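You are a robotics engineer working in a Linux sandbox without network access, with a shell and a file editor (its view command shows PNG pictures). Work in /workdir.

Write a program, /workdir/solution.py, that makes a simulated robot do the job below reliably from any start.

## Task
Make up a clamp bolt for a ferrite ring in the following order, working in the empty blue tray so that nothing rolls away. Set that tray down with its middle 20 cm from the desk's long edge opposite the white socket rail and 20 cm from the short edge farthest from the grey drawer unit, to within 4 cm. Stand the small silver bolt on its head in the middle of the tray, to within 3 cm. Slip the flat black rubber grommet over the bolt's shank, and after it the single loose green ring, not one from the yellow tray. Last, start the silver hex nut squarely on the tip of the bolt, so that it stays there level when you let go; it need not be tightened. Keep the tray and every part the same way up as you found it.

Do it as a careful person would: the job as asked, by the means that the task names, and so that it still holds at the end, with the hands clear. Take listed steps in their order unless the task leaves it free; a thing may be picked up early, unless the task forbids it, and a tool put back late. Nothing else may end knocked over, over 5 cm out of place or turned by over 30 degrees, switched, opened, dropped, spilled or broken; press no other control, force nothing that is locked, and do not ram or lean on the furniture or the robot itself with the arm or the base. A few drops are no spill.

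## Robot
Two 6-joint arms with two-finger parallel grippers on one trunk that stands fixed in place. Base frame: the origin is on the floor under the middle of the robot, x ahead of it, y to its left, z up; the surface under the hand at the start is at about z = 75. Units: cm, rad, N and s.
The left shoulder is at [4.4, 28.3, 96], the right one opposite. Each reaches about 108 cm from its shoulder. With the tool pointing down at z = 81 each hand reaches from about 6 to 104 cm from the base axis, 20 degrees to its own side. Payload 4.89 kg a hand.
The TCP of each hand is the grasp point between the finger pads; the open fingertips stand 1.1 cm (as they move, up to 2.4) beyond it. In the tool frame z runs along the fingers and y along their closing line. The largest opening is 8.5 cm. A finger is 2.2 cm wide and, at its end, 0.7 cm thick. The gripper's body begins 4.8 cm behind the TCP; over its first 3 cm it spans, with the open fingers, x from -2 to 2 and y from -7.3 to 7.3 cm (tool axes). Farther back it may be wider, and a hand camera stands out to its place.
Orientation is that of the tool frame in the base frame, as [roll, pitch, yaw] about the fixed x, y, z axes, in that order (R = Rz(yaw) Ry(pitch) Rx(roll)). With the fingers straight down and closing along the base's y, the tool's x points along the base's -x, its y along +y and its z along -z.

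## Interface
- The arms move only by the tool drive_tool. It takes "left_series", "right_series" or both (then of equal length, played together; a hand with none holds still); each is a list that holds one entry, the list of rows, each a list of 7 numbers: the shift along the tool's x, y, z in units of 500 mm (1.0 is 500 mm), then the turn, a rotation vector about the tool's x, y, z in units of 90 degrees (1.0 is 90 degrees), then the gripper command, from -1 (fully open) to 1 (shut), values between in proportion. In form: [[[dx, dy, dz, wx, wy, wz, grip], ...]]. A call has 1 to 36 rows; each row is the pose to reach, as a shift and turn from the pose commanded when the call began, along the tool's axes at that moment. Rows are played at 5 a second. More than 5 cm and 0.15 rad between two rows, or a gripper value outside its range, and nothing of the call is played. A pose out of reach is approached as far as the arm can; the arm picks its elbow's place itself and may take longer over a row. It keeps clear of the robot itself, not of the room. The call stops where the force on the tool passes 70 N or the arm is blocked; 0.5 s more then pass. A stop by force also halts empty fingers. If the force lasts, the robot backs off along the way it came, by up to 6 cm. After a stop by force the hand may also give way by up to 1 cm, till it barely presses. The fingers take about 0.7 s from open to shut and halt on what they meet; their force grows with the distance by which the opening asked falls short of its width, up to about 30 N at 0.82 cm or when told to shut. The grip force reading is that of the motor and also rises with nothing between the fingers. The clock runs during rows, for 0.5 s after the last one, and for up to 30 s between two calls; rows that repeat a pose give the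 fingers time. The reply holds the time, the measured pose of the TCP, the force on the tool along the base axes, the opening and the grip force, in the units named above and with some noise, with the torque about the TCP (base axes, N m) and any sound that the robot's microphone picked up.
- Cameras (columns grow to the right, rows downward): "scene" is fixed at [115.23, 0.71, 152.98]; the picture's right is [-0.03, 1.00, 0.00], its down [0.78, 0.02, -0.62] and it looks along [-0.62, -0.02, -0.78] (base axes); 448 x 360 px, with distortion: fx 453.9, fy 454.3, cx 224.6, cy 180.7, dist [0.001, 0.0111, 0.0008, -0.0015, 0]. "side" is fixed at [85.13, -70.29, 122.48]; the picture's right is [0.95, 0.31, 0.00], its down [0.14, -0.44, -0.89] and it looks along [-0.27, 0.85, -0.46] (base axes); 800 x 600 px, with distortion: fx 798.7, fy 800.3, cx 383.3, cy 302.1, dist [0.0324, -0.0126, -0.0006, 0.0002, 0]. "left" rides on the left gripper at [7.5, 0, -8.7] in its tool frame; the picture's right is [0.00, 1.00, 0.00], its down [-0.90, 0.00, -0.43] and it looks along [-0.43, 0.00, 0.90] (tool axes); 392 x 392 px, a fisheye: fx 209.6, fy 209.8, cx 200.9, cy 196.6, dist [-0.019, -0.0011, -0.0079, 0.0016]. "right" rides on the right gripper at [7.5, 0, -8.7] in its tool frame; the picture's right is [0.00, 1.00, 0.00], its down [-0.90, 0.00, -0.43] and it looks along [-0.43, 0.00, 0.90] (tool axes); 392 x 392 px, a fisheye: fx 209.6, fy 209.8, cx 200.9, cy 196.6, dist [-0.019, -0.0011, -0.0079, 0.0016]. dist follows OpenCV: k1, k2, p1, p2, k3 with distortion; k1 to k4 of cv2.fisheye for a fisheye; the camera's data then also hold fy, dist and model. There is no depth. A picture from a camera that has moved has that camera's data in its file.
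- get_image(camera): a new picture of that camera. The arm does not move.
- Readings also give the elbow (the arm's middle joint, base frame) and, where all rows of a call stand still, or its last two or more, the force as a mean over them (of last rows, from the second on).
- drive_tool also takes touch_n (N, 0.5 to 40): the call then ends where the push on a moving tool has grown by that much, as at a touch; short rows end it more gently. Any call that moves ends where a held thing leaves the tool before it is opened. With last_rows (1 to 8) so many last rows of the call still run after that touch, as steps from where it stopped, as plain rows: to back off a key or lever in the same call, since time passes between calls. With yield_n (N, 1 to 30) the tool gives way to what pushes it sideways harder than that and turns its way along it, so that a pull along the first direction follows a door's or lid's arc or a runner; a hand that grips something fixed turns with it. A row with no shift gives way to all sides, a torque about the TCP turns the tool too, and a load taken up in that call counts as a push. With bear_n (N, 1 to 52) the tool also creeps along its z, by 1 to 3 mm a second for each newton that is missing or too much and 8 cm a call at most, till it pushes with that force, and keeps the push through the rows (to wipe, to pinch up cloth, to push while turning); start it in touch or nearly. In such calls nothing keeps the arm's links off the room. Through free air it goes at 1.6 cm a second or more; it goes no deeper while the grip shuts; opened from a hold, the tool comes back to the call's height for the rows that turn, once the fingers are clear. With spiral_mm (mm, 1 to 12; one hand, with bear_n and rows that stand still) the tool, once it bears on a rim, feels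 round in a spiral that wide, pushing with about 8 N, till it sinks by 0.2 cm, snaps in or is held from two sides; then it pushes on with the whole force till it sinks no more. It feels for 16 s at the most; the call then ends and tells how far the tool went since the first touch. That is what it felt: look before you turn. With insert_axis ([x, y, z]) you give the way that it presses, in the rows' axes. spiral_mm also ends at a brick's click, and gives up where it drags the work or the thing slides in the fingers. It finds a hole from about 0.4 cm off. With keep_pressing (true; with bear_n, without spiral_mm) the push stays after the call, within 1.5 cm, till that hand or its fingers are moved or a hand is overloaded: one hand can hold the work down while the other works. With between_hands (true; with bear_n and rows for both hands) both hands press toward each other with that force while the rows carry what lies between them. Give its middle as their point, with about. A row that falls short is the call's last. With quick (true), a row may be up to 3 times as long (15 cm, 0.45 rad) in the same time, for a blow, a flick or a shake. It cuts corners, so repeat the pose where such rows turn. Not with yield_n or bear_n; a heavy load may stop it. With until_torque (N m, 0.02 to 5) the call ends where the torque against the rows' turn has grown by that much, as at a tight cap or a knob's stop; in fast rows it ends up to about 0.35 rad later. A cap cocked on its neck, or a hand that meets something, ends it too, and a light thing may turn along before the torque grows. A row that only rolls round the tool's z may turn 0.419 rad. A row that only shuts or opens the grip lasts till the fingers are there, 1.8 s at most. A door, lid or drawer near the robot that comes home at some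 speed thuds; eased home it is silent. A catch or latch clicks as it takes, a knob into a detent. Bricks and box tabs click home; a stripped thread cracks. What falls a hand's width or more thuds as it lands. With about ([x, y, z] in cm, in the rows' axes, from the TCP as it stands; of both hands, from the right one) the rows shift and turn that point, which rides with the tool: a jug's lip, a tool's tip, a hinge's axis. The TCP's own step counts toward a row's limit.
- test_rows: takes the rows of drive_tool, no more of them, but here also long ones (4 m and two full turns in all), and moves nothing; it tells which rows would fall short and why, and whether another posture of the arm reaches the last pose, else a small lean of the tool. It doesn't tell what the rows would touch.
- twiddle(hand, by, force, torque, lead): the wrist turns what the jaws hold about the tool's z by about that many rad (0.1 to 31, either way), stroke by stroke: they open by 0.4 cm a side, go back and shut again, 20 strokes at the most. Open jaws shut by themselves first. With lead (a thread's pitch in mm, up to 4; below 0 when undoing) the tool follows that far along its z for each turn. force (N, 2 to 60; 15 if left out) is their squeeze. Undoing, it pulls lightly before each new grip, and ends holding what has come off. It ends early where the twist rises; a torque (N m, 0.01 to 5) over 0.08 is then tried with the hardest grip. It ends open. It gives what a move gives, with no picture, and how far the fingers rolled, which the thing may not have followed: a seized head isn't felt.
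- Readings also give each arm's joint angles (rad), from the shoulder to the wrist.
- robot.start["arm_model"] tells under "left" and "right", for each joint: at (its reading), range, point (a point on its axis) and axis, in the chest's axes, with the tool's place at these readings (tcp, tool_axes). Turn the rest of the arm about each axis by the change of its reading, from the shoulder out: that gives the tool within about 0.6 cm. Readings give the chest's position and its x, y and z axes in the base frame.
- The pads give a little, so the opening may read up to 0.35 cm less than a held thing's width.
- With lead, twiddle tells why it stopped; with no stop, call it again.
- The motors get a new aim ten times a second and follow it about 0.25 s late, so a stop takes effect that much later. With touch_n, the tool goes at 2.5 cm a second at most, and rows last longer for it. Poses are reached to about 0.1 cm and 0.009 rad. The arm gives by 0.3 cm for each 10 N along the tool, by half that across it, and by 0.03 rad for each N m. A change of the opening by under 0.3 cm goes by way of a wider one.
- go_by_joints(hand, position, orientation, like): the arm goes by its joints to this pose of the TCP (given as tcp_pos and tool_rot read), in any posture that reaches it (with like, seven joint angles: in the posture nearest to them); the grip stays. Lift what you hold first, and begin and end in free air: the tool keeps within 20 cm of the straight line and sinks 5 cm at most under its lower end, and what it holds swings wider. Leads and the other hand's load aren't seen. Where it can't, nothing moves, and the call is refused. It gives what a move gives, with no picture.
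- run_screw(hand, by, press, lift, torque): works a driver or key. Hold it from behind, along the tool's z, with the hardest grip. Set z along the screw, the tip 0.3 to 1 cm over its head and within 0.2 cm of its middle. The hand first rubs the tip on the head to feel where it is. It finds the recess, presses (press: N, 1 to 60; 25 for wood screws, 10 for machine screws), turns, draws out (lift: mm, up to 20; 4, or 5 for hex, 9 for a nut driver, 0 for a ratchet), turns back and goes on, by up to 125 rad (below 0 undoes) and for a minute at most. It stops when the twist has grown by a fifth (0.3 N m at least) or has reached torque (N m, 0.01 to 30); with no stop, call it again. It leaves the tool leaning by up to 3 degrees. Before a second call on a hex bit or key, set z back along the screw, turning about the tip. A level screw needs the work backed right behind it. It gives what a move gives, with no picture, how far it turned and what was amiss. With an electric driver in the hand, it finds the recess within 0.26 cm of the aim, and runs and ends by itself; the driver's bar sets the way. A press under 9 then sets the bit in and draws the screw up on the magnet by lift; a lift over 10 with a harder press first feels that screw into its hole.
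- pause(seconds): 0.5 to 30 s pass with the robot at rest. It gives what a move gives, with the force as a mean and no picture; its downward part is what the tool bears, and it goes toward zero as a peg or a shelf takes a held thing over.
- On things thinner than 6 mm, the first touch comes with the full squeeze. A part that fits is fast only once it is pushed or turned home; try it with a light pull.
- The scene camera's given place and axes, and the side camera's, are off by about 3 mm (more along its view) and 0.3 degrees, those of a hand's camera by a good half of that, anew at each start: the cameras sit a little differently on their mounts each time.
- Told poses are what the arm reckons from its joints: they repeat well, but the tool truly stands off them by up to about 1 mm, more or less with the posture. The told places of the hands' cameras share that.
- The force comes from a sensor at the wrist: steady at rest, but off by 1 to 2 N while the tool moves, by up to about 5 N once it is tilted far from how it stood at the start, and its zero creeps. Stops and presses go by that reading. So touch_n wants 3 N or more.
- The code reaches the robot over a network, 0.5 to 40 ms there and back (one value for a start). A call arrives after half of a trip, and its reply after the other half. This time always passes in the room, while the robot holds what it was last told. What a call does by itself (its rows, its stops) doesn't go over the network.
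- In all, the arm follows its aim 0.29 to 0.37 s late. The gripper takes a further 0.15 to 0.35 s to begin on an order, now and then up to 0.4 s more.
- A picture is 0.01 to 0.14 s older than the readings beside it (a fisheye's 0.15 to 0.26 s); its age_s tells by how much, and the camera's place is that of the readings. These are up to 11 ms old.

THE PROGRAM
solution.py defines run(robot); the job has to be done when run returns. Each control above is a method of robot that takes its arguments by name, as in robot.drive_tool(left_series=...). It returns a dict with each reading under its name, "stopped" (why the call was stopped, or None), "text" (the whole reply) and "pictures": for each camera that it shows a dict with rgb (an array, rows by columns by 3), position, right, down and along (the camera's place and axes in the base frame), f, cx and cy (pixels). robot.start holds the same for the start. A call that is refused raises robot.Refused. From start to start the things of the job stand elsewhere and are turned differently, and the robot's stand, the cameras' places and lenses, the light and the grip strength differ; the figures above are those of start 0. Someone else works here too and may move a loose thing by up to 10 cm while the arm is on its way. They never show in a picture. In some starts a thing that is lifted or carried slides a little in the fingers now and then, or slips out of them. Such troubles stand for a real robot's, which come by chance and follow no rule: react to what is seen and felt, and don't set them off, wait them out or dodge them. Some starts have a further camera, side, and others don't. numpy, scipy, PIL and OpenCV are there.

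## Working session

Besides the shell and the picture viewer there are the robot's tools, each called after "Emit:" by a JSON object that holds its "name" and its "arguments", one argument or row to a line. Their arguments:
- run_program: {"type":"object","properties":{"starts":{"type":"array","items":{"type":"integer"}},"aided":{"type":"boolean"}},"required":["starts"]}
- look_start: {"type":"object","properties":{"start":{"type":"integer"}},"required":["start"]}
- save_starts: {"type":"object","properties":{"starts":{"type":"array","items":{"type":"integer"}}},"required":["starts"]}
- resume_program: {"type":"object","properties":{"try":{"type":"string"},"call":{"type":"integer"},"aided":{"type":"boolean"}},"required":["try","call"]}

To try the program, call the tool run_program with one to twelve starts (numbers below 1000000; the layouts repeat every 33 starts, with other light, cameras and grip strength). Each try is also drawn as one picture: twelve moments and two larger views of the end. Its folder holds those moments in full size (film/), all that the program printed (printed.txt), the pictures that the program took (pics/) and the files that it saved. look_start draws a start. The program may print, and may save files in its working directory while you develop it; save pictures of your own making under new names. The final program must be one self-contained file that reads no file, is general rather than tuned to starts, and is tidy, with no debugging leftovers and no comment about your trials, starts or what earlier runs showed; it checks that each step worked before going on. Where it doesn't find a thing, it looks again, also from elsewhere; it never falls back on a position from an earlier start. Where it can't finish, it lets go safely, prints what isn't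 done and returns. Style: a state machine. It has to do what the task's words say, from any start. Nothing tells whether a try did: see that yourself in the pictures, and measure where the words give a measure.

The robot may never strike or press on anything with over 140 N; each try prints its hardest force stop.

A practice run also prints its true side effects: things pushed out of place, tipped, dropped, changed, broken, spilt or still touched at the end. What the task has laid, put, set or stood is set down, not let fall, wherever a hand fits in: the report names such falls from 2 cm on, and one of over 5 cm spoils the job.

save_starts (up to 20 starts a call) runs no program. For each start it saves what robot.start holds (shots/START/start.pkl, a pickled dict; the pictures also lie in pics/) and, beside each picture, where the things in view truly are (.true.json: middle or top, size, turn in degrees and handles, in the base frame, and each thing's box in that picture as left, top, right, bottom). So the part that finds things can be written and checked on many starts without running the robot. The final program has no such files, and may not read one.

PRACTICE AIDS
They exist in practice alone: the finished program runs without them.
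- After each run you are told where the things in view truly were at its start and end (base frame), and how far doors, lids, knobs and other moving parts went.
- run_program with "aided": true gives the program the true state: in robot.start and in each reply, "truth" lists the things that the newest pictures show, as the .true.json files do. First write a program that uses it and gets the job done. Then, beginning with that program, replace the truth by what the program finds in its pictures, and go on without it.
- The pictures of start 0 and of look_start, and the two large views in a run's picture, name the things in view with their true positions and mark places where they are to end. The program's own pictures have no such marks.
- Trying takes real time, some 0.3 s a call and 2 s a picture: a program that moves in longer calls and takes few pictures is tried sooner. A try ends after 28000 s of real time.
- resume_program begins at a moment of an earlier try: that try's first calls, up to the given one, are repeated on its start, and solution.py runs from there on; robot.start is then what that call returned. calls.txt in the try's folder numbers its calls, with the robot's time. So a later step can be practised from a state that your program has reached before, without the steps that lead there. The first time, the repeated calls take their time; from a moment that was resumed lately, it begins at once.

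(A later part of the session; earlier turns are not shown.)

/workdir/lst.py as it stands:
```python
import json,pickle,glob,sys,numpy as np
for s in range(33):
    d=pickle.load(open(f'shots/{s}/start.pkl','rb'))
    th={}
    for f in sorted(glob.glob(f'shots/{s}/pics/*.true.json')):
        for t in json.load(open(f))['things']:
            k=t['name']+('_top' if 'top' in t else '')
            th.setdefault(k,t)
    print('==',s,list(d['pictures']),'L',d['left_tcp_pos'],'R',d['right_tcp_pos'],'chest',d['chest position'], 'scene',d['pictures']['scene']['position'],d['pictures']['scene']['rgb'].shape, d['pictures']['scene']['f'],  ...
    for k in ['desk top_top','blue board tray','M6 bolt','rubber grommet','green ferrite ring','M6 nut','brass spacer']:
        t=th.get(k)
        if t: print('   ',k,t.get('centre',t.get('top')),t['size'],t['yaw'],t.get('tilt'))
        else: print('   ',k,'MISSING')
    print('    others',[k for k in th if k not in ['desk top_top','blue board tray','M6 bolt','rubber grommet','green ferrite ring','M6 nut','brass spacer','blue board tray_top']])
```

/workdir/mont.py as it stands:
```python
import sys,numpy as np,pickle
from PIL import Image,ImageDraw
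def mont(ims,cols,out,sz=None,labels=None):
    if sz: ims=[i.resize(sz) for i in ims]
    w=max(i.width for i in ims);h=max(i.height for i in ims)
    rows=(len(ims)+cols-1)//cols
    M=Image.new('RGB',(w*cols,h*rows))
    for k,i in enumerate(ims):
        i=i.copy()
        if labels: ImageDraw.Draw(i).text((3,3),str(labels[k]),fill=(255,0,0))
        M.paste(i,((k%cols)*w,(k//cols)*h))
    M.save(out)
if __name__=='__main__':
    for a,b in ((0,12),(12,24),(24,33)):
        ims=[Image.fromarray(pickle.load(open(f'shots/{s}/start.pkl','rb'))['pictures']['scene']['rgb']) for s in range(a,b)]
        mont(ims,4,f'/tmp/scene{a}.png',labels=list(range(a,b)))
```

View /tmp/scene0.png

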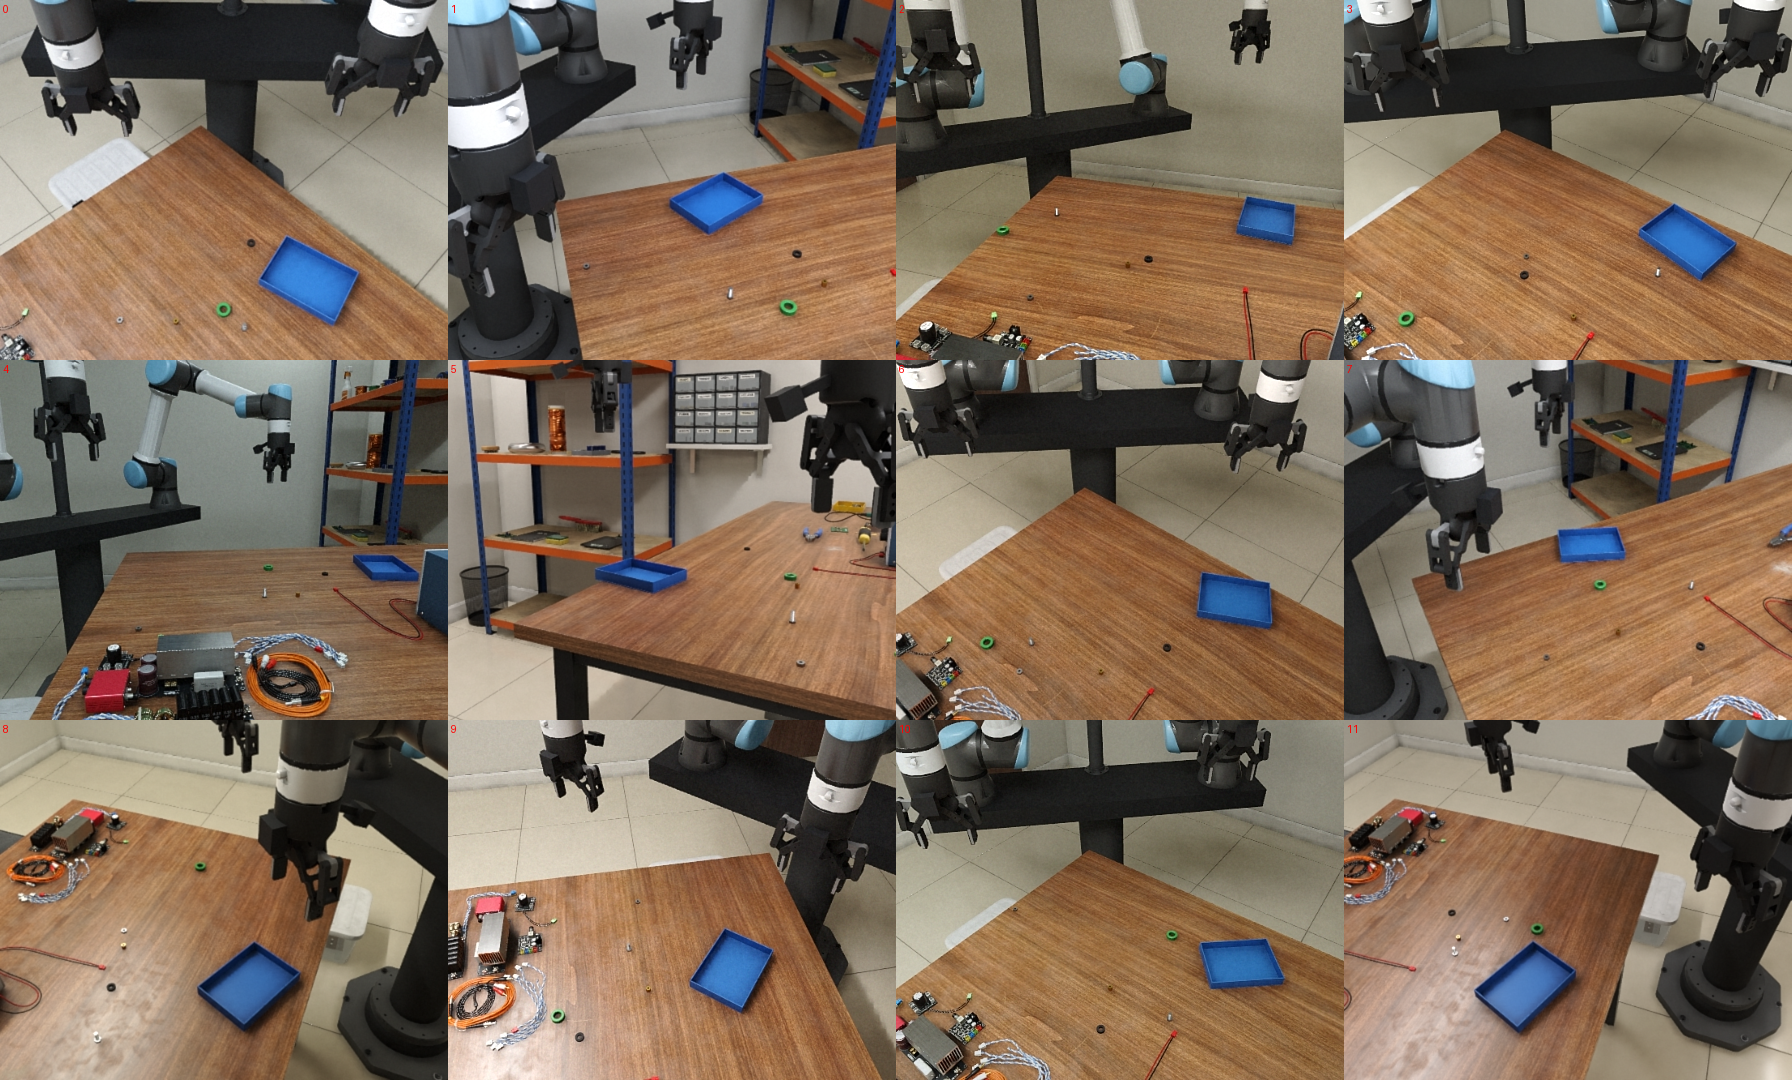

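```bash
cd /workdir; python3 lst.py | tail -n +160 | grep -v others | cut -c1-190
```

```text
    M6 nut [75.4, -35.1, 75.2] [1.1, 1.0, 0.5] -16.0 0
    brass spacer MISSING
== 18 ['scene', 'right', 'left', 'side'] L [64.12, 23.16, 101.03] R [60.29, -27.66, 102.15] chest [0.0, -0.0, 95.99] scene [125.22 -37.49 146.73] (360, 448, 3) 461.3 (392, 392, 3) 209.6
    desk top_top [116.7, 17.7, 75.0] [154.0, 76.0] -135.0 None
    blue board tray [89.1, 18.4, 76.1] [15.0, 11.0, 2.2] -121.0 0
    M6 bolt [84.5, 5.7, 76.0] [1.1, 1.0, 2.0] -39.0 0
    rubber grommet [71.8, 6.0, 75.2] [1.6, 1.6, 0.5] 122.0 0
    green ferrite ring [61.0, 10.9, 75.5] [2.3, 2.3, 1.0] 78.0 0
    M6 nut [92.4, -12.8, 75.2] [1.1, 1.0, 0.5] -107.0 0
    brass spacer [83.5, -2.9, 75.5] [0.9, 0.8, 1.0] -135.0 0
== 19 ['scene', 'right', 'left', 'side'] L [68.89, 19.22, 96.22] R [66.18, -39.46, 104.56] chest [-0.01, -0.02, 96.0] scene [130.37   7.79 156.9 ] (360, 448, 3) 406.2 (392, 392, 3) 209.6
    desk top_top MISSING
    blue board tray [84.2, 16.6, 76.1] [15.0, 11.0, 2.2] 170.0 0
    M6 bolt [76.7, -23.0, 76.0] [1.1, 1.0, 2.0] 36.0 0
    rubber grommet [88.8, 29.0, 75.2] [1.6, 1.6, 0.5] -178.0 0
    green ferrite ring [68.9, -32.4, 75.5] [2.3, 2.3, 1.0] -111.0 0
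    M6 nut [88.5, -15.3, 75.2] [1.1, 1.0, 0.5] -62.0 0
    brass spacer [84.9, -8.5, 75.5] [0.9, 0.8, 1.0] -135.0 0
== 20 ['scene', 'right', 'left', 'side'] L [66.67, 35.72, 96.53] R [58.31, -17.03, 98.27] chest [-0.0, 0.01, 96.0] scene [137.39 -60.56 109.67] (360, 448, 3) 448.2 (392, 392, 3) 209.6
    desk top_top MISSING
    blue board tray [86.6, 30.9, 76.1] [15.0, 11.0, 2.2] 63.0 0
    M6 bolt [63.3, 10.4, 76.0] [1.1, 1.0, 2.0] 95.0 0
    rubber grommet [96.0, 20.2, 75.2] [1.6, 1.6, 0.5] 135.0 0
    green ferrite ring [76.9, 5.7, 75.5] [2.3, 2.3, 1.0] -100.0 0
    M6 nut [88.9, -29.9, 75.2] [1.1, 1.0, 0.5] -83.0 0
    brass spacer [83.8, -9.5, 75.5] [0.9, 0.8, 1.0] -135.0 0
== 21 ['scene', 'right', 'left', 'side'] L [62.66, 29.69, 103.27] R [65.96, -32.05, 102.05] chest [0.0, 0.01, 96.02] scene [148.97  36.18 142.51] (360, 448, 3) 394.0 (392, 392, 3) 209.6
    desk top_top MISSING
    blue board tray [102.4, 32.5, 76.1] [15.0, 11.0, 2.2] 8.0 0
    M6 bolt [91.1, 21.9, 76.0] [1.1, 1.0, 2.0] 119.0 0
    rubber grommet [95.7, -4.2, 75.2] [1.6, 1.6, 0.5] -172.0 0
    green ferrite ring [88.2, -13.0, 75.5] [2.3, 2.3, 1.0] 22.0 0
    M6 nut [78.3, -28.8, 75.2] [1.1, 1.0, 0.5] 145.0 0
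    brass spacer MISSING
== 22 ['scene', 'right', 'left', 'side'] L [62.47, 37.11, 103.59] R [66.37, -25.35, 99.25] chest [0.0, -0.01, 96.0] scene [109.   -36.43 145.71] (360, 448, 3) 437.4 (392, 392, 3) 209.6
    desk top_top [120.2, 21.2, 75.0] [154.0, 76.0] -135.0 None
    blue board tray [86.2, 28.5, 76.1] [15.0, 11.0, 2.2] 132.0 0
    M6 bolt [82.9, 18.4, 76.0] [1.1, 1.0, 2.0] -131.0 0
    rubber grommet [81.8, -0.3, 75.2] [1.6, 1.6, 0.5] -74.0 0
    green ferrite ring [74.2, 0.9, 75.5] [2.3, 2.3, 1.0] -134.0 0
    M6 nut [70.4, 2.1, 75.2] [1.1, 1.0, 0.5] -101.0 0
    brass spacer MISSING
== 23 ['scene', 'right', 'left', 'side'] L [69.4, 20.23, 98.3] R [60.0, -22.88, 100.8] chest [0.01, 0.0, 95.99] scene [120.47 -59.48 137.96] (360, 448, 3) 478.9 (392, 392, 3) 209.6
    desk top_top [113.1, 21.2, 75.0] [154.0, 76.0] -135.0 None
    blue board tray [80.0, 23.5, 76.1] [15.0, 11.0, 2.2] 43.0 0
    M6 bolt [75.7, -21.1, 76.0] [1.1, 1.0, 2.0] -71.0 0
    rubber grommet [89.2, 8.6, 75.2] [1.6, 1.6, 0.5] -174.0 0
    green ferrite ring [81.7, -21.6, 75.5] [2.3, 2.3, 1.0] -90.0 0
    M6 nut [44.1, -15.4, 75.2] [1.1, 1.0, 0.5] -173.0 0
    brass spacer [78.7, -7.6, 75.5] [0.9, 0.8, 1.0] -135.0 0
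== 24 ['scene', 'right', 'left', 'side'] L [59.23, 34.51, 102.54] R [53.85, -15.53, 101.46] chest [-0.01, 0.0, 96.0] scene [137.28  80.25 108.65] (360, 448, 3) 472.0 (392, 392, 3) 209.6
    desk top_top MISSING
    blue board tray [95.3, 42.3, 76.1] [15.0, 11.0, 2.2] -86.0 0
    M6 bolt [98.8, 22.8, 76.0] [1.1, 1.0, 2.0] -16.0 0
    rubber grommet [86.7, 18.1, 75.2] [1.6, 1.6, 0.5] -144.0 0
    green ferrite ring [69.8, 20.0, 75.5] [2.3, 2.3, 1.0] -30.0 0
    M6 nut [78.2, -13.3, 75.2] [1.1, 1.0, 0.5] -109.0 0
    brass spacer MISSING
== 25 ['scene', 'right', 'left', 'side'] L [41.41, 61.67, 99.58] R [72.03, -29.66, 98.65] chest [0.0, 0.02, 95.99] scene [ 14.3  -57.98 125.14] (360, 448, 3) 464.6 (392, 392, 3) 209.6
    desk top_top [120.2, 21.2, 75.0] [154.0, 76.0] -135.0 None
    blue board tray [101.8, 37.5, 76.1] [15.0, 11.0, 2.2] 1.0 0
    M6 bolt [67.2, 6.1, 76.0] [1.1, 1.0, 2.0] 172.0 0
    rubber grommet [71.8, 5.9, 75.2] [1.6, 1.6, 0.5] 73.0 0
    green ferrite ring [92.8, -14.4, 75.5] [2.3, 2.3, 1.0] 117.0 0
    M6 nut [55.9, -18.1, 75.2] [1.1, 1.0, 0.5] -60.0 0
    brass spacer MISSING
== 26 ['scene', 'right', 'left', 'side'] L [61.93, 25.39, 99.58] R [66.53, -35.2, 99.3] chest [-0.02, -0.01, 95.98] scene [125.62  19.14 142.3 ] (360, 448, 3) 380.3 (392, 392, 3) 209.6
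    desk top_top [116.7, 17.7, 75.0] [154.0, 76.0] -135.0 None
    blue board tray [63.5, 12.2, 76.1] [15.0, 11.0, 2.2] 46.0 0
    M6 bolt [76.3, 3.6, 76.0] [1.1, 1.0, 2.0] -128.0 0
    rubber grommet [89.2, 1.5, 75.2] [1.6, 1.6, 0.5] -102.0 0
    green ferrite ring [86.3, -16.7, 75.5] [2.3, 2.3, 1.0] -3.0 0
    M6 nut [84.2, -34.6, 75.2] [1.1, 1.0, 0.5] -95.0 0
    brass spacer MISSING
== 27 ['scene', 'right', 'left', 'side'] L [53.58, 16.48, 102.1] R [69.5, -27.46, 103.13] chest [0.01, 0.01, 96.02] scene [105.46  31.25 152.58] (360, 448, 3) 373.6 (392, 392, 3) 209.6
    desk top_top MISSING
    blue board tray [70.8, -0.4, 76.1] [15.0, 11.0, 2.2] -42.0 0
    M6 bolt [86.4, -16.4, 76.0] [1.1, 1.0, 2.0] -128.0 0
    rubber grommet [75.3, 28.6, 75.2] [1.6, 1.6, 0.5] 52.0 0
    green ferrite ring [84.9, -9.8, 75.5] [2.3, 2.3, 1.0] -12.0 0
    M6 nut [58.5, -19.9, 75.2] [1.1, 1.0, 0.5] -74.0 0
    brass spacer [87.8, -5.6, 75.5] [0.9, 0.8, 1.0] -135.0 0
== 28 ['scene', 'right', 'left', 'side'] L [61.66, 31.4, 101.73] R [52.19, -20.52, 97.97] chest [-0.01, 0.02, 96.0] scene [145.56  33.96 121.04] (360, 448, 3) 420.2 (392, 392, 3) 209.6
    desk top_top MISSING
    blue board tray [82.0, 25.4, 76.1] [15.0, 11.0, 2.2] 165.0 0
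    M6 bolt [90.9, 8.1, 76.0] [1.1, 1.0, 2.0] -99.0 0
    rubber grommet [79.3, -0.1, 75.2] [1.6, 1.6, 0.5] -50.0 0
    green ferrite ring [61.9, 8.2, 75.5] [2.3, 2.3, 1.0] 103.0 0
    M6 nut [80.3, -32.6, 75.2] [1.1, 1.0, 0.5] -45.0 0
    brass spacer MISSING
== 29 ['scene', 'right', 'left', 'side'] L [66.25, 26.42, 100.11] R [68.95, -39.24, 100.04] chest [-0.01, -0.0, 95.98] scene [102.46  33.4  147.6 ] (360, 448, 3) 421.2 (392, 392, 3) 209.6
    desk top_top MISSING
    blue board tray [67.8, 10.3, 76.1] [15.0, 11.0, 2.2] 48.0 0
    M6 bolt [87.3, -21.4, 76.0] [1.1, 1.0, 2.0] 68.0 0
    rubber grommet [90.2, -11.4, 75.2] [1.6, 1.6, 0.5] 110.0 0
    green ferrite ring [81.9, -26.7, 75.5] [2.3, 2.3, 1.0] -106.0 0
    M6 nut [56.6, -13.6, 75.2] [1.1, 1.0, 0.5] 169.0 0
    brass spacer MISSING
== 30 ['scene', 'right', 'left', 'side'] L [40.33, 61.15, 97.91] R [57.53, -31.68, 98.4] chest [0.0, -0.01, 96.01] scene [135.3  -23.77 139.08] (360, 448, 3) 372.7 (392, 392, 3) 209.6
    desk top_top [120.2, 21.2, 75.0] [154.0, 76.0] -135.0 None
    blue board tray [88.8, 26.7, 76.1] [15.0, 11.0, 2.2] 166.0 0
    M6 bolt [82.0, 13.9, 76.0] [1.1, 1.0, 2.0] -96.0 0
    rubber grommet [80.2, 3.3, 75.2] [1.6, 1.6, 0.5] 7.0 0
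    green ferrite ring [94.8, -6.6, 75.5] [2.3, 2.3, 1.0] -143.0 0
    M6 nut [76.4, -32.2, 75.2] [1.1, 1.0, 0.5] -175.0 0
    brass spacer [84.4, -9.0, 75.5] [0.9, 0.8, 1.0] -135.0 0
== 31 ['scene', 'right', 'left', 'side'] L [54.8, 11.82, 105.14] R [57.46, -30.25, 102.56] chest [0.03, 0.01, 96.01] scene [123.55 -26.51 158.07] (360, 448, 3) 415.1 (392, 392, 3) 209.6
    desk top_top [120.2, 21.2, 75.0] [154.0, 76.0] -135.0 None
    blue board tray [85.8, 26.9, 76.1] [15.0, 11.0, 2.2] -139.0 0
    M6 bolt [77.6, -21.1, 76.0] [1.1, 1.0, 2.0] -28.0 0
    rubber grommet [76.6, 9.0, 75.2] [1.6, 1.6, 0.5] -107.0 0
    green ferrite ring [88.4, -30.1, 75.5] [2.3, 2.3, 1.0] 135.0 0
    M6 nut [94.3, -20.7, 75.2] [1.1, 1.0, 0.5] -2.0 0
    brass spacer MISSING
== 32 ['scene', 'right', 'left', 'side'] L [63.33, 24.74, 98.79] R [58.21, -30.72, 104.95] chest [-0.01, -0.0, 96.01] scene [ 90.04 -42.63 159.13] (360, 448, 3) 436.7 (392, 392, 3) 209.6
    desk top_top [120.2, 14.2, 75.0] [154.0, 76.0] -135.0 None
    blue board tray [85.2, 21.3, 76.1] [15.0, 11.0, 2.2] -62.0 0
    M6 bolt [86.3, 0.7, 76.0] [1.1, 1.0, 2.0] 124.0 0
    rubber grommet [79.2, -3.5, 75.2] [1.6, 1.6, 0.5] -84.0 0
    green ferrite ring [70.6, -3.7, 75.5] [2.3, 2.3, 1.0] 67.0 0
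    M6 nut [72.0, -25.4, 75.2] [1.1, 1.0, 0.5] -112.0 0
    brass spacer [83.7, -16.7, 75.5] [0.9, 0.8, 1.0] -135.0 0
```

View /tmp/scene12.png

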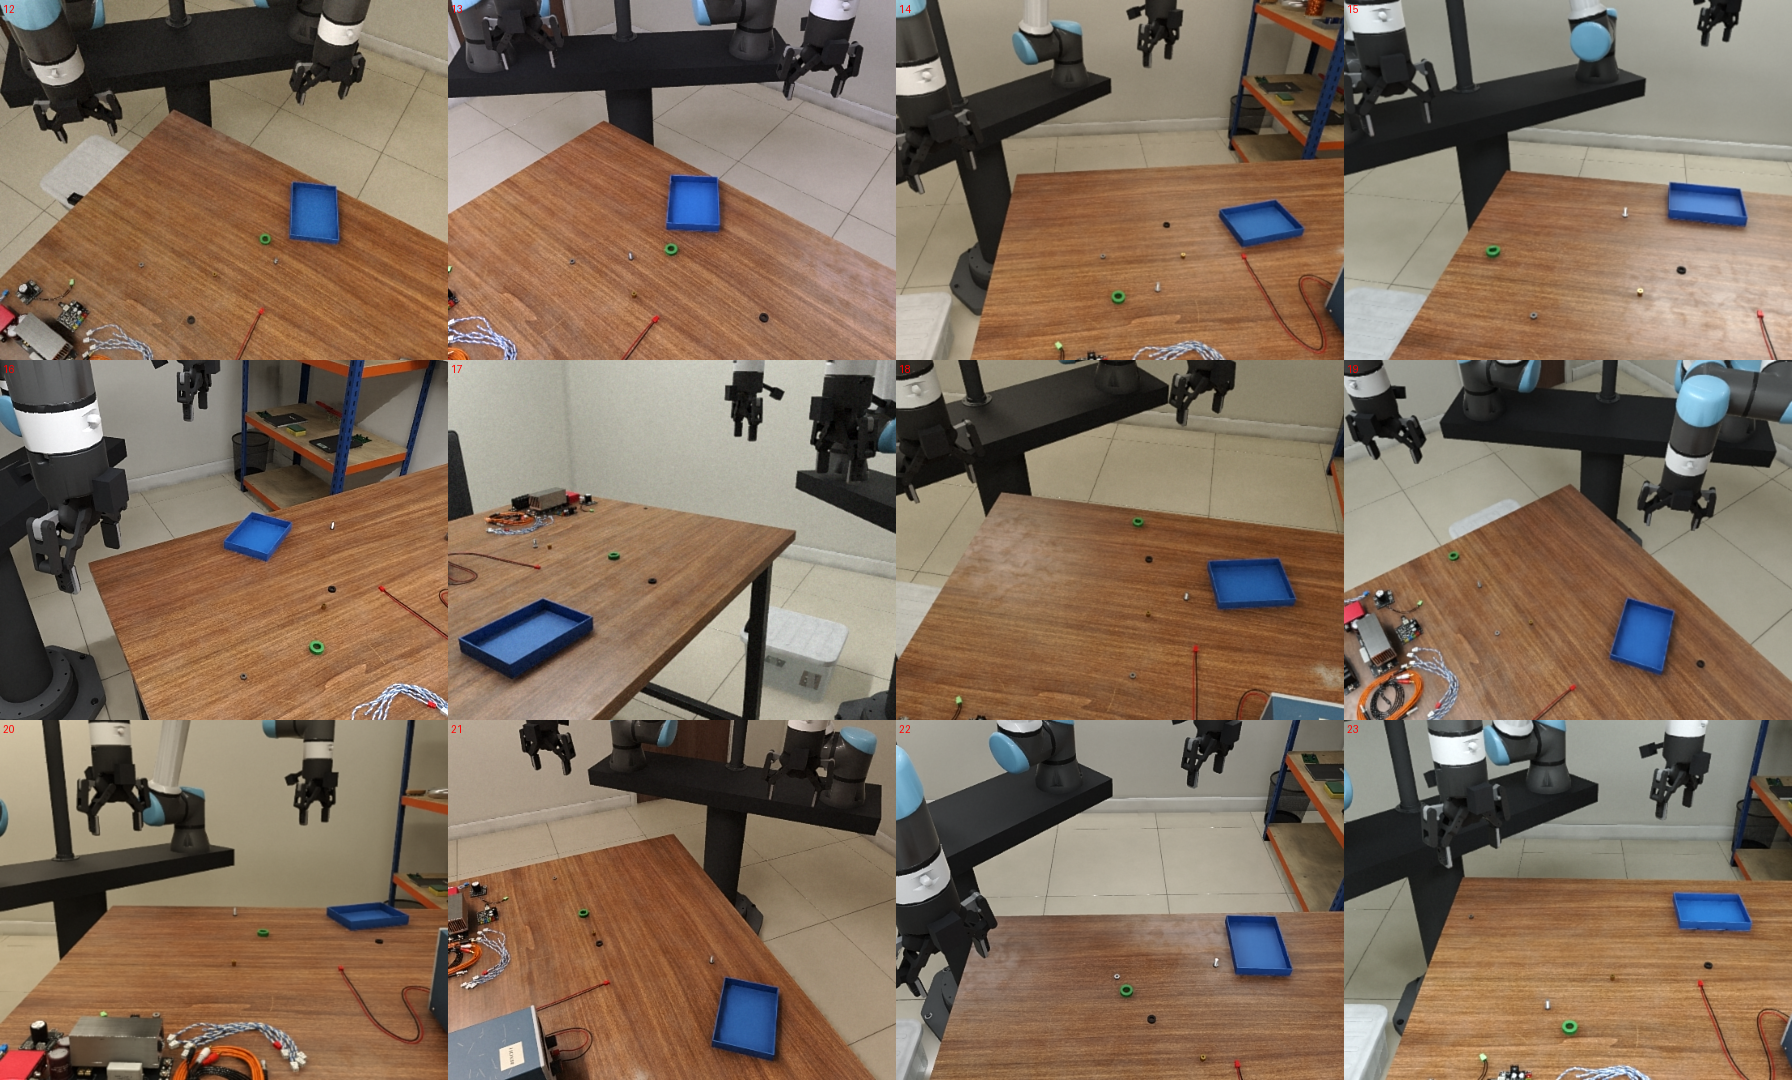

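View /tmp/scene24.png

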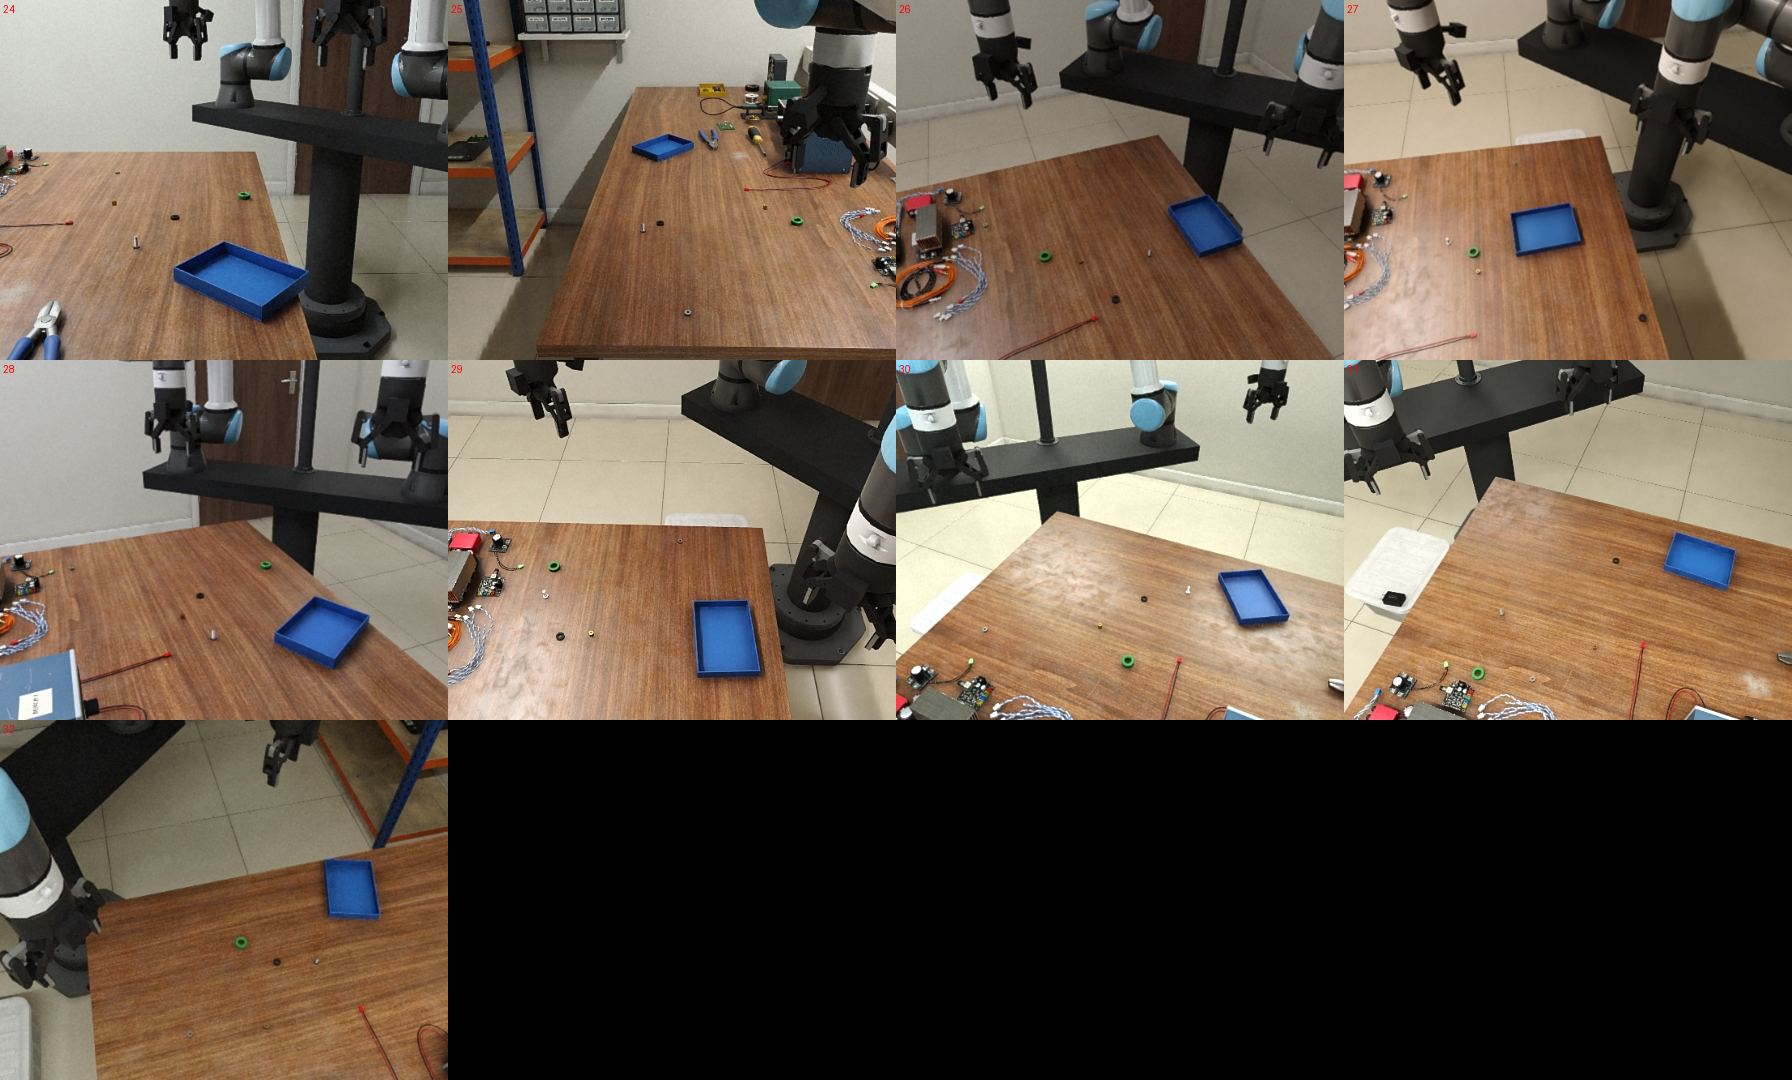

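```bash
mkdir -p /workdir/dev; cd /workdir; cat > dev/base.py <<'E'
import numpy as np, cv2, pickle, time
from scipy.spatial.transform import Rotation as Rot

def down(yaw=0.0, tilt=0.0):
    """tool pointing down; camera looks along heading yaw; tilt leans the fingers along the heading"""
    return Rot.from_euler('z', yaw).as_matrix() @ Rot.from_euler('y', -tilt).as_matrix() @ np.diag([-1., 1., -1.])

class Arm:
    def __init__(s, robot, name):
        s.r=robot; s.n=name; s.take(robot.start); s.cp=s.p.copy(); s.cR=s.R.copy(); s.g=1-2*s.last[name+'_width']/8.5
        s.g=float(np.clip(s.g,-1,1))
    def take(s, rep):
        s.last=rep
        s.p=np.array(rep[s.n+'_tcp_pos'],float); s.R=Rot.from_euler('xyz',rep[s.n+'_tool_rot']).as_matrix()
        s.w=rep[s.n+'_width']; s.F=np.array(rep[s.n+'_contact_force'])
    def go(s,p=None,R=None,width=None,step=4.0,hold=1,**kw):
        p=s.cp if p is None else np.array(p,float); R=s.cR if R is None else R
        if width is not None: s.g=float(np.clip(1-2*width/8.5,-1,1))
        d=s.cR.T@(p-s.cp); w=Rot.from_matrix(s.cR.T@R).as_rotvec()
        n=max(1,int(np.ceil(max(np.linalg.norm(d)/step,np.linalg.norm(w)/0.13))))
        n=min(n,36-hold)
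        rows=[list(d*k/n/50)+list(w*k/n/(np.pi/2))+[s.g] for k in list(range(1,n+1))+[n]*hold]
        rows=[[float(v) for v in r] for r in rows]
        rep=s.r.drive_tool(**{s.n+'_series':[rows]},**kw)
        s.take(rep)
        if rep['stopped']: s.cp=s.p.copy(); s.cR=s.R.copy(); print('STOP',rep['stopped'])
        else: s.cp=p.copy(); s.cR=R.copy()
        return rep
    def info(s,tag=''):
        print(tag,s.n,'t',s.last['time'],'p',s.p,'err',np.round(s.p-s.cp,3),'rerr',np.round(Rot.from_matrix(s.R@s.cR.T).as_rotvec(),4),'w',s.w,'F',s.F,'gf',s.last[s.n+'_gripper_force'])

LOG=[]
def snap(robot,cam,tag):
    rep=robot.get_image(camera=cam)
    LOG.append(dict(tag=tag,cam=cam,pic=rep['pictures'][cam],rep={k:v for k,v in rep.items() if k!='pictures'}))
    return rep
def dump(name='log.pkl'):
    pickle.dump(LOG,open(name,'wb'))
def truth(rep,name):
    for t in rep['truth']:
        if t['name']==name and 'centre' in t: return t
E
cat > dev/e1.py <<'E'
def run(robot):
    L=Arm(robot,'left'); R=Arm(robot,'right')
    print(type(robot.start['truth']), robot.start['truth'][:2] if isinstance(robot.start['truth'],list) else robot.start['truth'])
    t0=time.time()
    rep=L.go([55,45,105],down()); L.info()
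    print(time.time()-t0, rep.keys(), list(rep.get('pictures',{})))
    print(rep['text'])
    R.go([60,-10,125],down(0.6,0.6)); R.info(); snap(robot,'right','overview')
    R.go([70,-10,95],down()); R.info(); snap(robot,'right','h95')
    R.go([70,-10,88],down()); R.info(); snap(robot,'right','h88')
    for nm,xy in (('grommet',(68.4,4.8)),('ring',(82.4,-0.3)),('bolt',(85.6,3.4)),('spacer',(84.8,-8.6)),('nut',(84.6,-18.5))):
        R.go([xy[0],xy[1],84],down()); 
        R.go([xy[0],xy[1],80],down(),width=4); R.info(nm); snap(robot,'right',nm)
        R.go([xy[0],xy[1],84],down()); 
    R.go([60,-10,84],down(),width=0,hold=5); R.info('shut'); snap(robot,'right','shut')
    R.go([60,-10,79],down())
    R.go([60,-10,76],down(),touch_n=3,step=0.3); R.info('touch shut'); print(R.last['text']); snap(robot,'right','touch');snap(robot,'side','touch')
    for w in (1.0,1.6,2.3,3.5,5):
        R.go([60,-10,78],down(),width=w,hold=4)
        R.go([60,-10,76],down(),touch_n=3,step=0.2); R.info('touch %s'%w)
    R.go([60,-10,90],down())
    dump()
E
cat dev/base.py dev/e1.py > solution.py
```

```text
(no output)
```

Emit:
{"name": "run_program", "arguments": {
  "starts": [0],
  "aided": true
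}}

```text
start 0: the program ran to its end; ended at 54 s after 44 calls; force stops 0; side effects: none; picture: runs/004_start0/film.png
truly, at the start (base frame, cm): blue board tray middle [76.2, 15.3, 76.1], turned -121.0 degrees; desk top top [120.2, 21.2, 75.0], turned -135.0 degrees; M6 bolt middle [85.6, 3.4, 76.0], turned 61.0 degrees; blue board tray top [76.2, 15.3, 75.2], turned -121.0 degrees; rubber grommet middle [68.4, 4.8, 75.2], turned -36.0 degrees; green ferrite ring middle [82.4, -0.3, 75.5], turned -39.0 degrees; M6 nut middle [84.6, -18.5, 75.2], turned 61.0 degrees; green plug middle [83.6, -35.4, 75.3], turned -98.0 degrees; brass spacer middle [84.8, -8.6, 75.5], turned -135.0 degrees; transformer wire middle [85.6, -39.5, 75.3]; transformer wire middle [85.9, -39.5, 75.3]; driver dust cap middle [88.3, -37.3, 75.8], turned -43.0 degrees; gate transformer board middle [83.8, -44.4, 76.4], turned 40.0 degrees; driver board middle [90.8, -35.0, 76.0], turned 47.0 degrees; power bridge board middle [95.4, -40.6, 77.8], turned 45.0 degrees
truly, at the end (base frame, cm): blue board tray middle [76.2, 15.3, 76.1], turned -121.0 degrees; desk top top [120.2, 21.2, 75.0], turned -135.0 degrees; M6 bolt middle [85.6, 3.4, 76.0], turned 61.0 degrees; blue board tray top [76.2, 15.3, 75.2], turned -121.0 degrees; rubber grommet middle [68.4, 4.8, 75.2], turned -36.0 degrees; green ferrite ring middle [82.4, -0.3, 75.5], turned -39.0 degrees; M6 nut middle [84.6, -18.5, 75.2], turned 61.0 degrees; brass spacer middle [84.8, -8.6, 75.5], turned -135.0 degrees; green plug middle [83.6, -35.4, 75.3], turned -98.0 degrees; driver dust cap middle [88.3, -37.3, 75.8], turned -43.0 degrees; transformer wire middle [85.6, -39.5, 75.3]; driver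 board middle [90.8, -35.0, 76.0], turned 47.0 degrees; transformer wire middle [85.9, -39.5, 75.3]; supply lead plug middle [98.0, 3.1, 75.3], turned -135.0 degrees; gate transformer board middle [83.8, -44.4, 76.4], turned 40.0 degrees; number 4 gate lead middle [99.9, -23.5, 75.2]
hanged by as much as was asked; the commanded pose now lies on the row's line, as far along as the tool got
touch shut right t 34.9 p [ 60.03 -10.01  77.39] err [0. 0. 0.] rerr [0. 0. 0.] w 0.0 F [0.4 0.8 0.8] gf 22.2
time: 34.9
left_tcp_pos: [55.02, 44.97, 105.02]
left_tool_rot: [3.141, 0.0, 3.141]
left_contact_force: [0.0, 0.5, -0.1]
left_torque: [-0.07, 0.0, 0.02]
left_width: 8.52
left_gripper_force: 0.2
left_joint angles: [-0.337, -0.019, 0.0, 1.831, 1.812, 1.571, -0.339]
left_elbow: [5.4, 41.09, 138.5]
right_tcp_pos: [60.03, -10.01, 77.39]
right_tool_rot: [3.14, 0.0, 3.14]
right_contact_force: [0.4, 0.8, 0.8]
right_torque: [-0.11, 0.05, 0.01]
right_width: 0.0
right_gripper_force: 22.2
right_joint angles: [0.319, 0.623, 0.0, 1.777, 2.4, 1.569, 0.321]
right_elbow: [29.4, -33.61, 130.49]
right joints allow a turn about the tool's z of: [2.618, -3.316]
chest position: [-0.01, 0.01, 96.0]
chest axes: [[1.0, 0.0, 0.0], [0.0, 1.0, 0.0], [0.0, 0.0, 1.0]]
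stopped in row 8 (right hand): the force on the tool changed by as much as was asked; the commanded pose now lies on the row's line, as far along as the tool got
STOP stopped in row 5 (right hand): the force on the tool changed by as much as was asked; the commanded pose now lies on the row's line, as far along as the tool got
touch 1.0 right t 38.2 p [ 60.   -10.04  77.44] err [0. 0. 0.] rerr [0. 0. 0.] w 1.0 F [-0.1  0.2  0.2] gf 0.0
STOP stopped in row 5 (right hand): the force on the tool changed by as much as was asked; the commanded pose now lies on the row's line, as far along as the tool got
touch 1.6 right t 41.5 p [60.   -9.96 77.42] err [0. 0. 0.] rerr [0. 0. 0.] w 1.6 F [0.5 0.2 0.5] gf 0.0
STOP stopped in row 6 (right hand): the force on the tool changed by as much as was asked; the commanded pose now lies on the row's line, as far along as the tool got
touch 2.3 right t 44.9 p [ 59.99 -10.03  77.41] err [0. 0. 0.] rerr [0. 0. 0.] w 2.28 F [0.4 0.8 0.5] gf 0.2
STOP stopped in row 6 (right hand): the force on the tool changed by as much as was asked; the commanded pose now lies on the row's line, as far along as the tool got
touch 3.5 right t 48.3 p [60.   -9.98 77.32] err [0. 0. 0.] rerr [0. 0. 0.] w 3.49 F [0.6 0.5 0.4] gf 0.1
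STOP stopped in row 7 (right hand): the force on the tool changed by as much as was asked; the commanded pose now lies on the row's line, as far along as the tool got
touch 5 right t 51.9 p [59.97 -9.99 77.11] err [0. 0. 0.] rerr [0. 0. 0.] w 5.0 F [-0.4  0.   0. ] gf 0.0
```

```bash
cd /workdir; ls runs/004_start0 runs/004_start0/pics | head -60; head -c 5000 runs/004_start0/printed.txt; cat runs/004_start0/calls.txt | head -20
```

```text
runs/004_start0:
calls.txt
film
film.png
log.pkl
pics
printed.txt
solution.py

runs/004_start0/pics:
000_left.json
000_left.png
000_right.json
000_right.png
000_scene.json
000_scene.png
000_side.json
000_side.png
003_right.json
003_right.png
006_right.json
006_right.png
008_right.json
008_right.png
011_right.json
011_right.png
016_right.json
016_right.png
021_right.json
021_right.png
026_right.json
026_right.png
030_right.json
030_right.png
034_right.json
034_right.png
037_right.json
037_right.png
038_side.json
038_side.png
<class 'list'> [{'name': 'blue board tray', 'centre': [76.2, 15.3, 76.1], 'size': [15.0, 11.0, 2.2], 'yaw': -121.0, 'tilt': 0, 'foot_top_z': [75.0, 77.2]}, {'name': 'desk top', 'top': [120.2, 21.2, 75.0], 'size': [154.0, 76.0], 'yaw': -135.0}]
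 left t 2.1 p [ 55.04  44.97 105.  ] err [ 0.04 -0.03  0.  ] rerr [ 0.0006 -0.002  -0.0006] w 8.52 F [0.5 0.5 0.5] gf 0.1
1.5213041305541992 dict_keys(['stopped', 'text', 'time', 'left_tcp_pos', 'left_tool_rot', 'left_contact_force', 'left_torque', 'left_width', 'left_gripper_force', 'left_joint angles', 'left_elbow', 'right_tcp_pos', 'right_tool_rot', 'right_contact_force', 'right_torque', 'right_width', 'right_gripper_force', 'right_joint angles', 'right_elbow', "left joints allow a turn about the tool's z of", 'chest position', 'chest axes', 'truth', 'pictures']) []
time: 2.1
left_tcp_pos: [55.04, 44.97, 105.0]
left_tool_rot: [3.141, 0.002, 3.141]
left_contact_force: [0.5, 0.5, 0.5]
left_torque: [-0.04, 0.08, 0.01]
left_width: 8.52
left_gripper_force: 0.1
left_joint angles: [-0.337, -0.019, 0.0, 1.831, 1.812, 1.569, -0.339]
left_elbow: [5.4, 41.09, 138.5]
right_tcp_pos: [60.3, -21.87, 98.27]
right_tool_rot: [3.141, 0.0, 3.142]
right_contact_force: [0.0, -0.3, -0.5]
right_torque: [0.06, -0.02, 0.02]
right_width: 8.52
right_gripper_force: 0.1
right_joint angles: [0.12, 0.239, 0.0, 1.721, 1.958, 1.571, 0.12]
right_elbow: [15.9, -40.1, 137.3]
left joints allow a turn about the tool's z of: [2.618, -3.316]
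chest position: [-0.01, 0.01, 96.0]
chest axes: [[1.0, 0.0001, 0.0], [-0.0001, 1.0, 0.0], [0.0, 0.0, 1.0]]
 right t 4.7 p [ 60.   -10.04 125.07] err [ 0.   -0.04  0.07] rerr [-0.0021  0.0022 -0.0037] w 8.52 F [0.4 0.9 0.9] gf 0.0
 right t 7.2 p [ 70.02 -10.03  94.96] err [ 0.02 -0.03 -0.04] rerr [-0.0036 -0.002  -0.0016] w 8.52 F [-0.5  0.4  0.2] gf 0.1
 right t 8.5 p [ 69.96 -10.05  87.97] err [-0.04 -0.05 -0.03] rerr [-0.0036 -0.004  -0.0016] w 8.52 F [-0.7  1.  -0.2] gf 0.0
grommet right t 12.1 p [68.42  4.79 79.98] err [ 0.02 -0.01 -0.02] rerr [ 0.0016 -0.     -0.0016] w 4.0 F [0.2 1.5 0. ] gf 0.2
ring right t 16.0 p [82.41 -0.35 80.  ] err [ 0.01 -0.05  0.  ] rerr [ 0.0016 -0.     -0.0016] w 4.0 F [-0.8  0.8  0.1] gf 0.1
bolt right t 19.6 p [85.6   3.31 80.08] err [ 0.   -0.09  0.08] rerr [ 0.0016 -0.     -0.0016] w 4.0 F [0.2 0.5 0.7] gf 0.1
spacer right t 23.5 p [84.81 -8.66 80.01] err [ 0.01 -0.06  0.01] rerr [ 0.0016 -0.     -0.0016] w 4.0 F [0.  0.5 0.1] gf 0.1
nut right t 27.3 p [ 84.58 -18.49  79.99] err [-0.02  0.01 -0.01] rerr [ 0.0016 -0.     -0.0016] w 4.0 F [ 0.   0.  -0.4] gf 0.0
shut right t 31.5 p [ 60.04 -10.03  84.01] err [ 0.04 -0.03  0.01] rerr [ 0.0016 -0.     -0.0016] w 0.0 F [-0.4  0.6 -1. ] gf 22.1
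STOP stopped in row 8 (right hand): the force on the tool changed by as much as was asked; the commanded pose now lies on the row's line, as far along as the tool got
touch shut right t 34.9 p [ 60.03 -10.01  77.39] err [0. 0. 0.] rerr [0. 0. 0.] w 0.0 F [0.4 0.8 0.8] gf 22.2
time: 34.9
left_tcp_pos: [55.02, 44.97, 105.02]
left_tool_rot: [3.141, 0.0, 3.141]
left_contact_force: [0.0, 0.5, -0.1]
left_torque: [-0.07, 0.0, 0.02]
left_width: 8.52
left_gripper_force: 0.2
left_joint angles: [-0.337, -0.019, 0.0, 1.831, 1.812, 1.571, -0.339]
left_elbow: [5.4, 41.09, 138.5]
right_tcp_pos: [60.03, -10.01, 77.39]
right_tool_rot: [3.14, 0.0, 3.14]
right_contact_force: [0.4, 0.8, 0.8]
right_torque: [-0.11, 0.05, 0.01]
right_width: 0.0
right_gripper_force: 22.2
right_joint angles: [0.319, 0.623, 0.0, 1.777, 2.4, 1.569, 0.321]
right_elbow: [29.4, -33.61, 130.49]
right joints allow a turn about the tool's z of: [2.618, -3.316]
chest position: [-0.01, 0.01, 96.0]
chest axes: [[1.0, 0.0, 0.0], [0.0, 1.0, 0.0], [0.0, 0.0, 1.0]]
stopped in row 8 (right hand): the force on the tool changed by as much as was asked; the commanded pose now lies on the row's line, as far along as the tool got
STOP stopped in row 5 (right hand): the force on the tool changed by as much as was asked; the commanded pose now lies on the row's line, as far along as the tool got
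touch 1.0 right t 38.2 p [ 60.   -10.04  77.44] err [0. 0. 0.] rerr [0. 0. 0.] w 1.0 F [-0.1  0.2  0.2] gf 0.0
STOP stopped in row 5 (right hand): the force on the tool changed by as much as was asked; the commanded pose now lies on the row's line, as far along as the tool got
touch 1.6 right t 41.5 p [60.   -9.96 77.42] err [0. 0. 0.] rerr [0. 0. 0.] w 1.6 F [0.5 0.2 0.5] gf 0.0
STOP stopped in row 6 (right hand): the force on the tool changed by as much as was asked; the commanded pose now lies on the row's line, as far along as the tool got
touch 2.3 right t 44.9 p [ 59.99 -10.03  77.41] err [0. 0. 0.] rerr [0. 0. 0.] w 2.28 F [0.4 0.8 0.5] gf 0.2
STOP stopped in row 6 (right hand): the force on the tool changed by as much as was asked; the commanded pose now lies on the row's line, as far along as the tool got
touch 3.5 right t 48.3 p [60.   -9.98 77.32] err [0. 0. 0.] rerr [0. 0. 0.] w 3.49 F [0.6 0.5 0.4] gf 0.1
1 2.1 s drive_tool
2 4.7 s drive_tool
3 4.7 s get_image
4 7.2 s drive_tool
5 7.2 s get_image
6 8.5 s drive_tool
7 8.5 s get_image
8 10.3 s drive_tool
9 12.1 s drive_tool
10 12.1 s get_image
11 13.2 s drive_tool
12 14.9 s drive_tool
13 16.0 s drive_tool
14 16.0 s get_image
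15 17.1 s drive_tool
16 18.5 s drive_tool
17 19.6 s drive_tool
18 19.6 s get_image
19 20.7 s drive_tool
20 22.4 s drive_tool
```

```bash
cd /workdir; cat > dev/showlog.py <<'E'
import sys,pickle,numpy as np
sys.path.insert(0,'/workdir')
from mont import mont
from PIL import Image
def show(path,sel=None,crop=None,scale=1,cols=4,out='/tmp/v.png'):
    L=pickle.load(open(path,'rb'))
    ims=[];lab=[]
    for i,e in enumerate(L):
        if sel is not None and i not in sel: continue
        im=Image.fromarray(e['pic']['rgb'])
        if crop: im=im.crop(crop)
        if scale!=1: im=im.resize((int(im.width*scale),int(im.height*scale)),Image.BICUBIC)
        ims.append(im);lab.append(f"{i} {e['tag']}")
    mont(ims,cols,out,labels=lab)
E
python3 -c "
from dev.showlog import *
show('runs/004_start0/log.pkl',[0,1,2,8],scale=1.5,cols=2)
show('runs/004_start0/log.pkl',[3,4,5,6,7,9],crop=(140,150,260,270),scale=4,cols=3,out='/tmp/v2.png')
"
```

```text
(no output)
```

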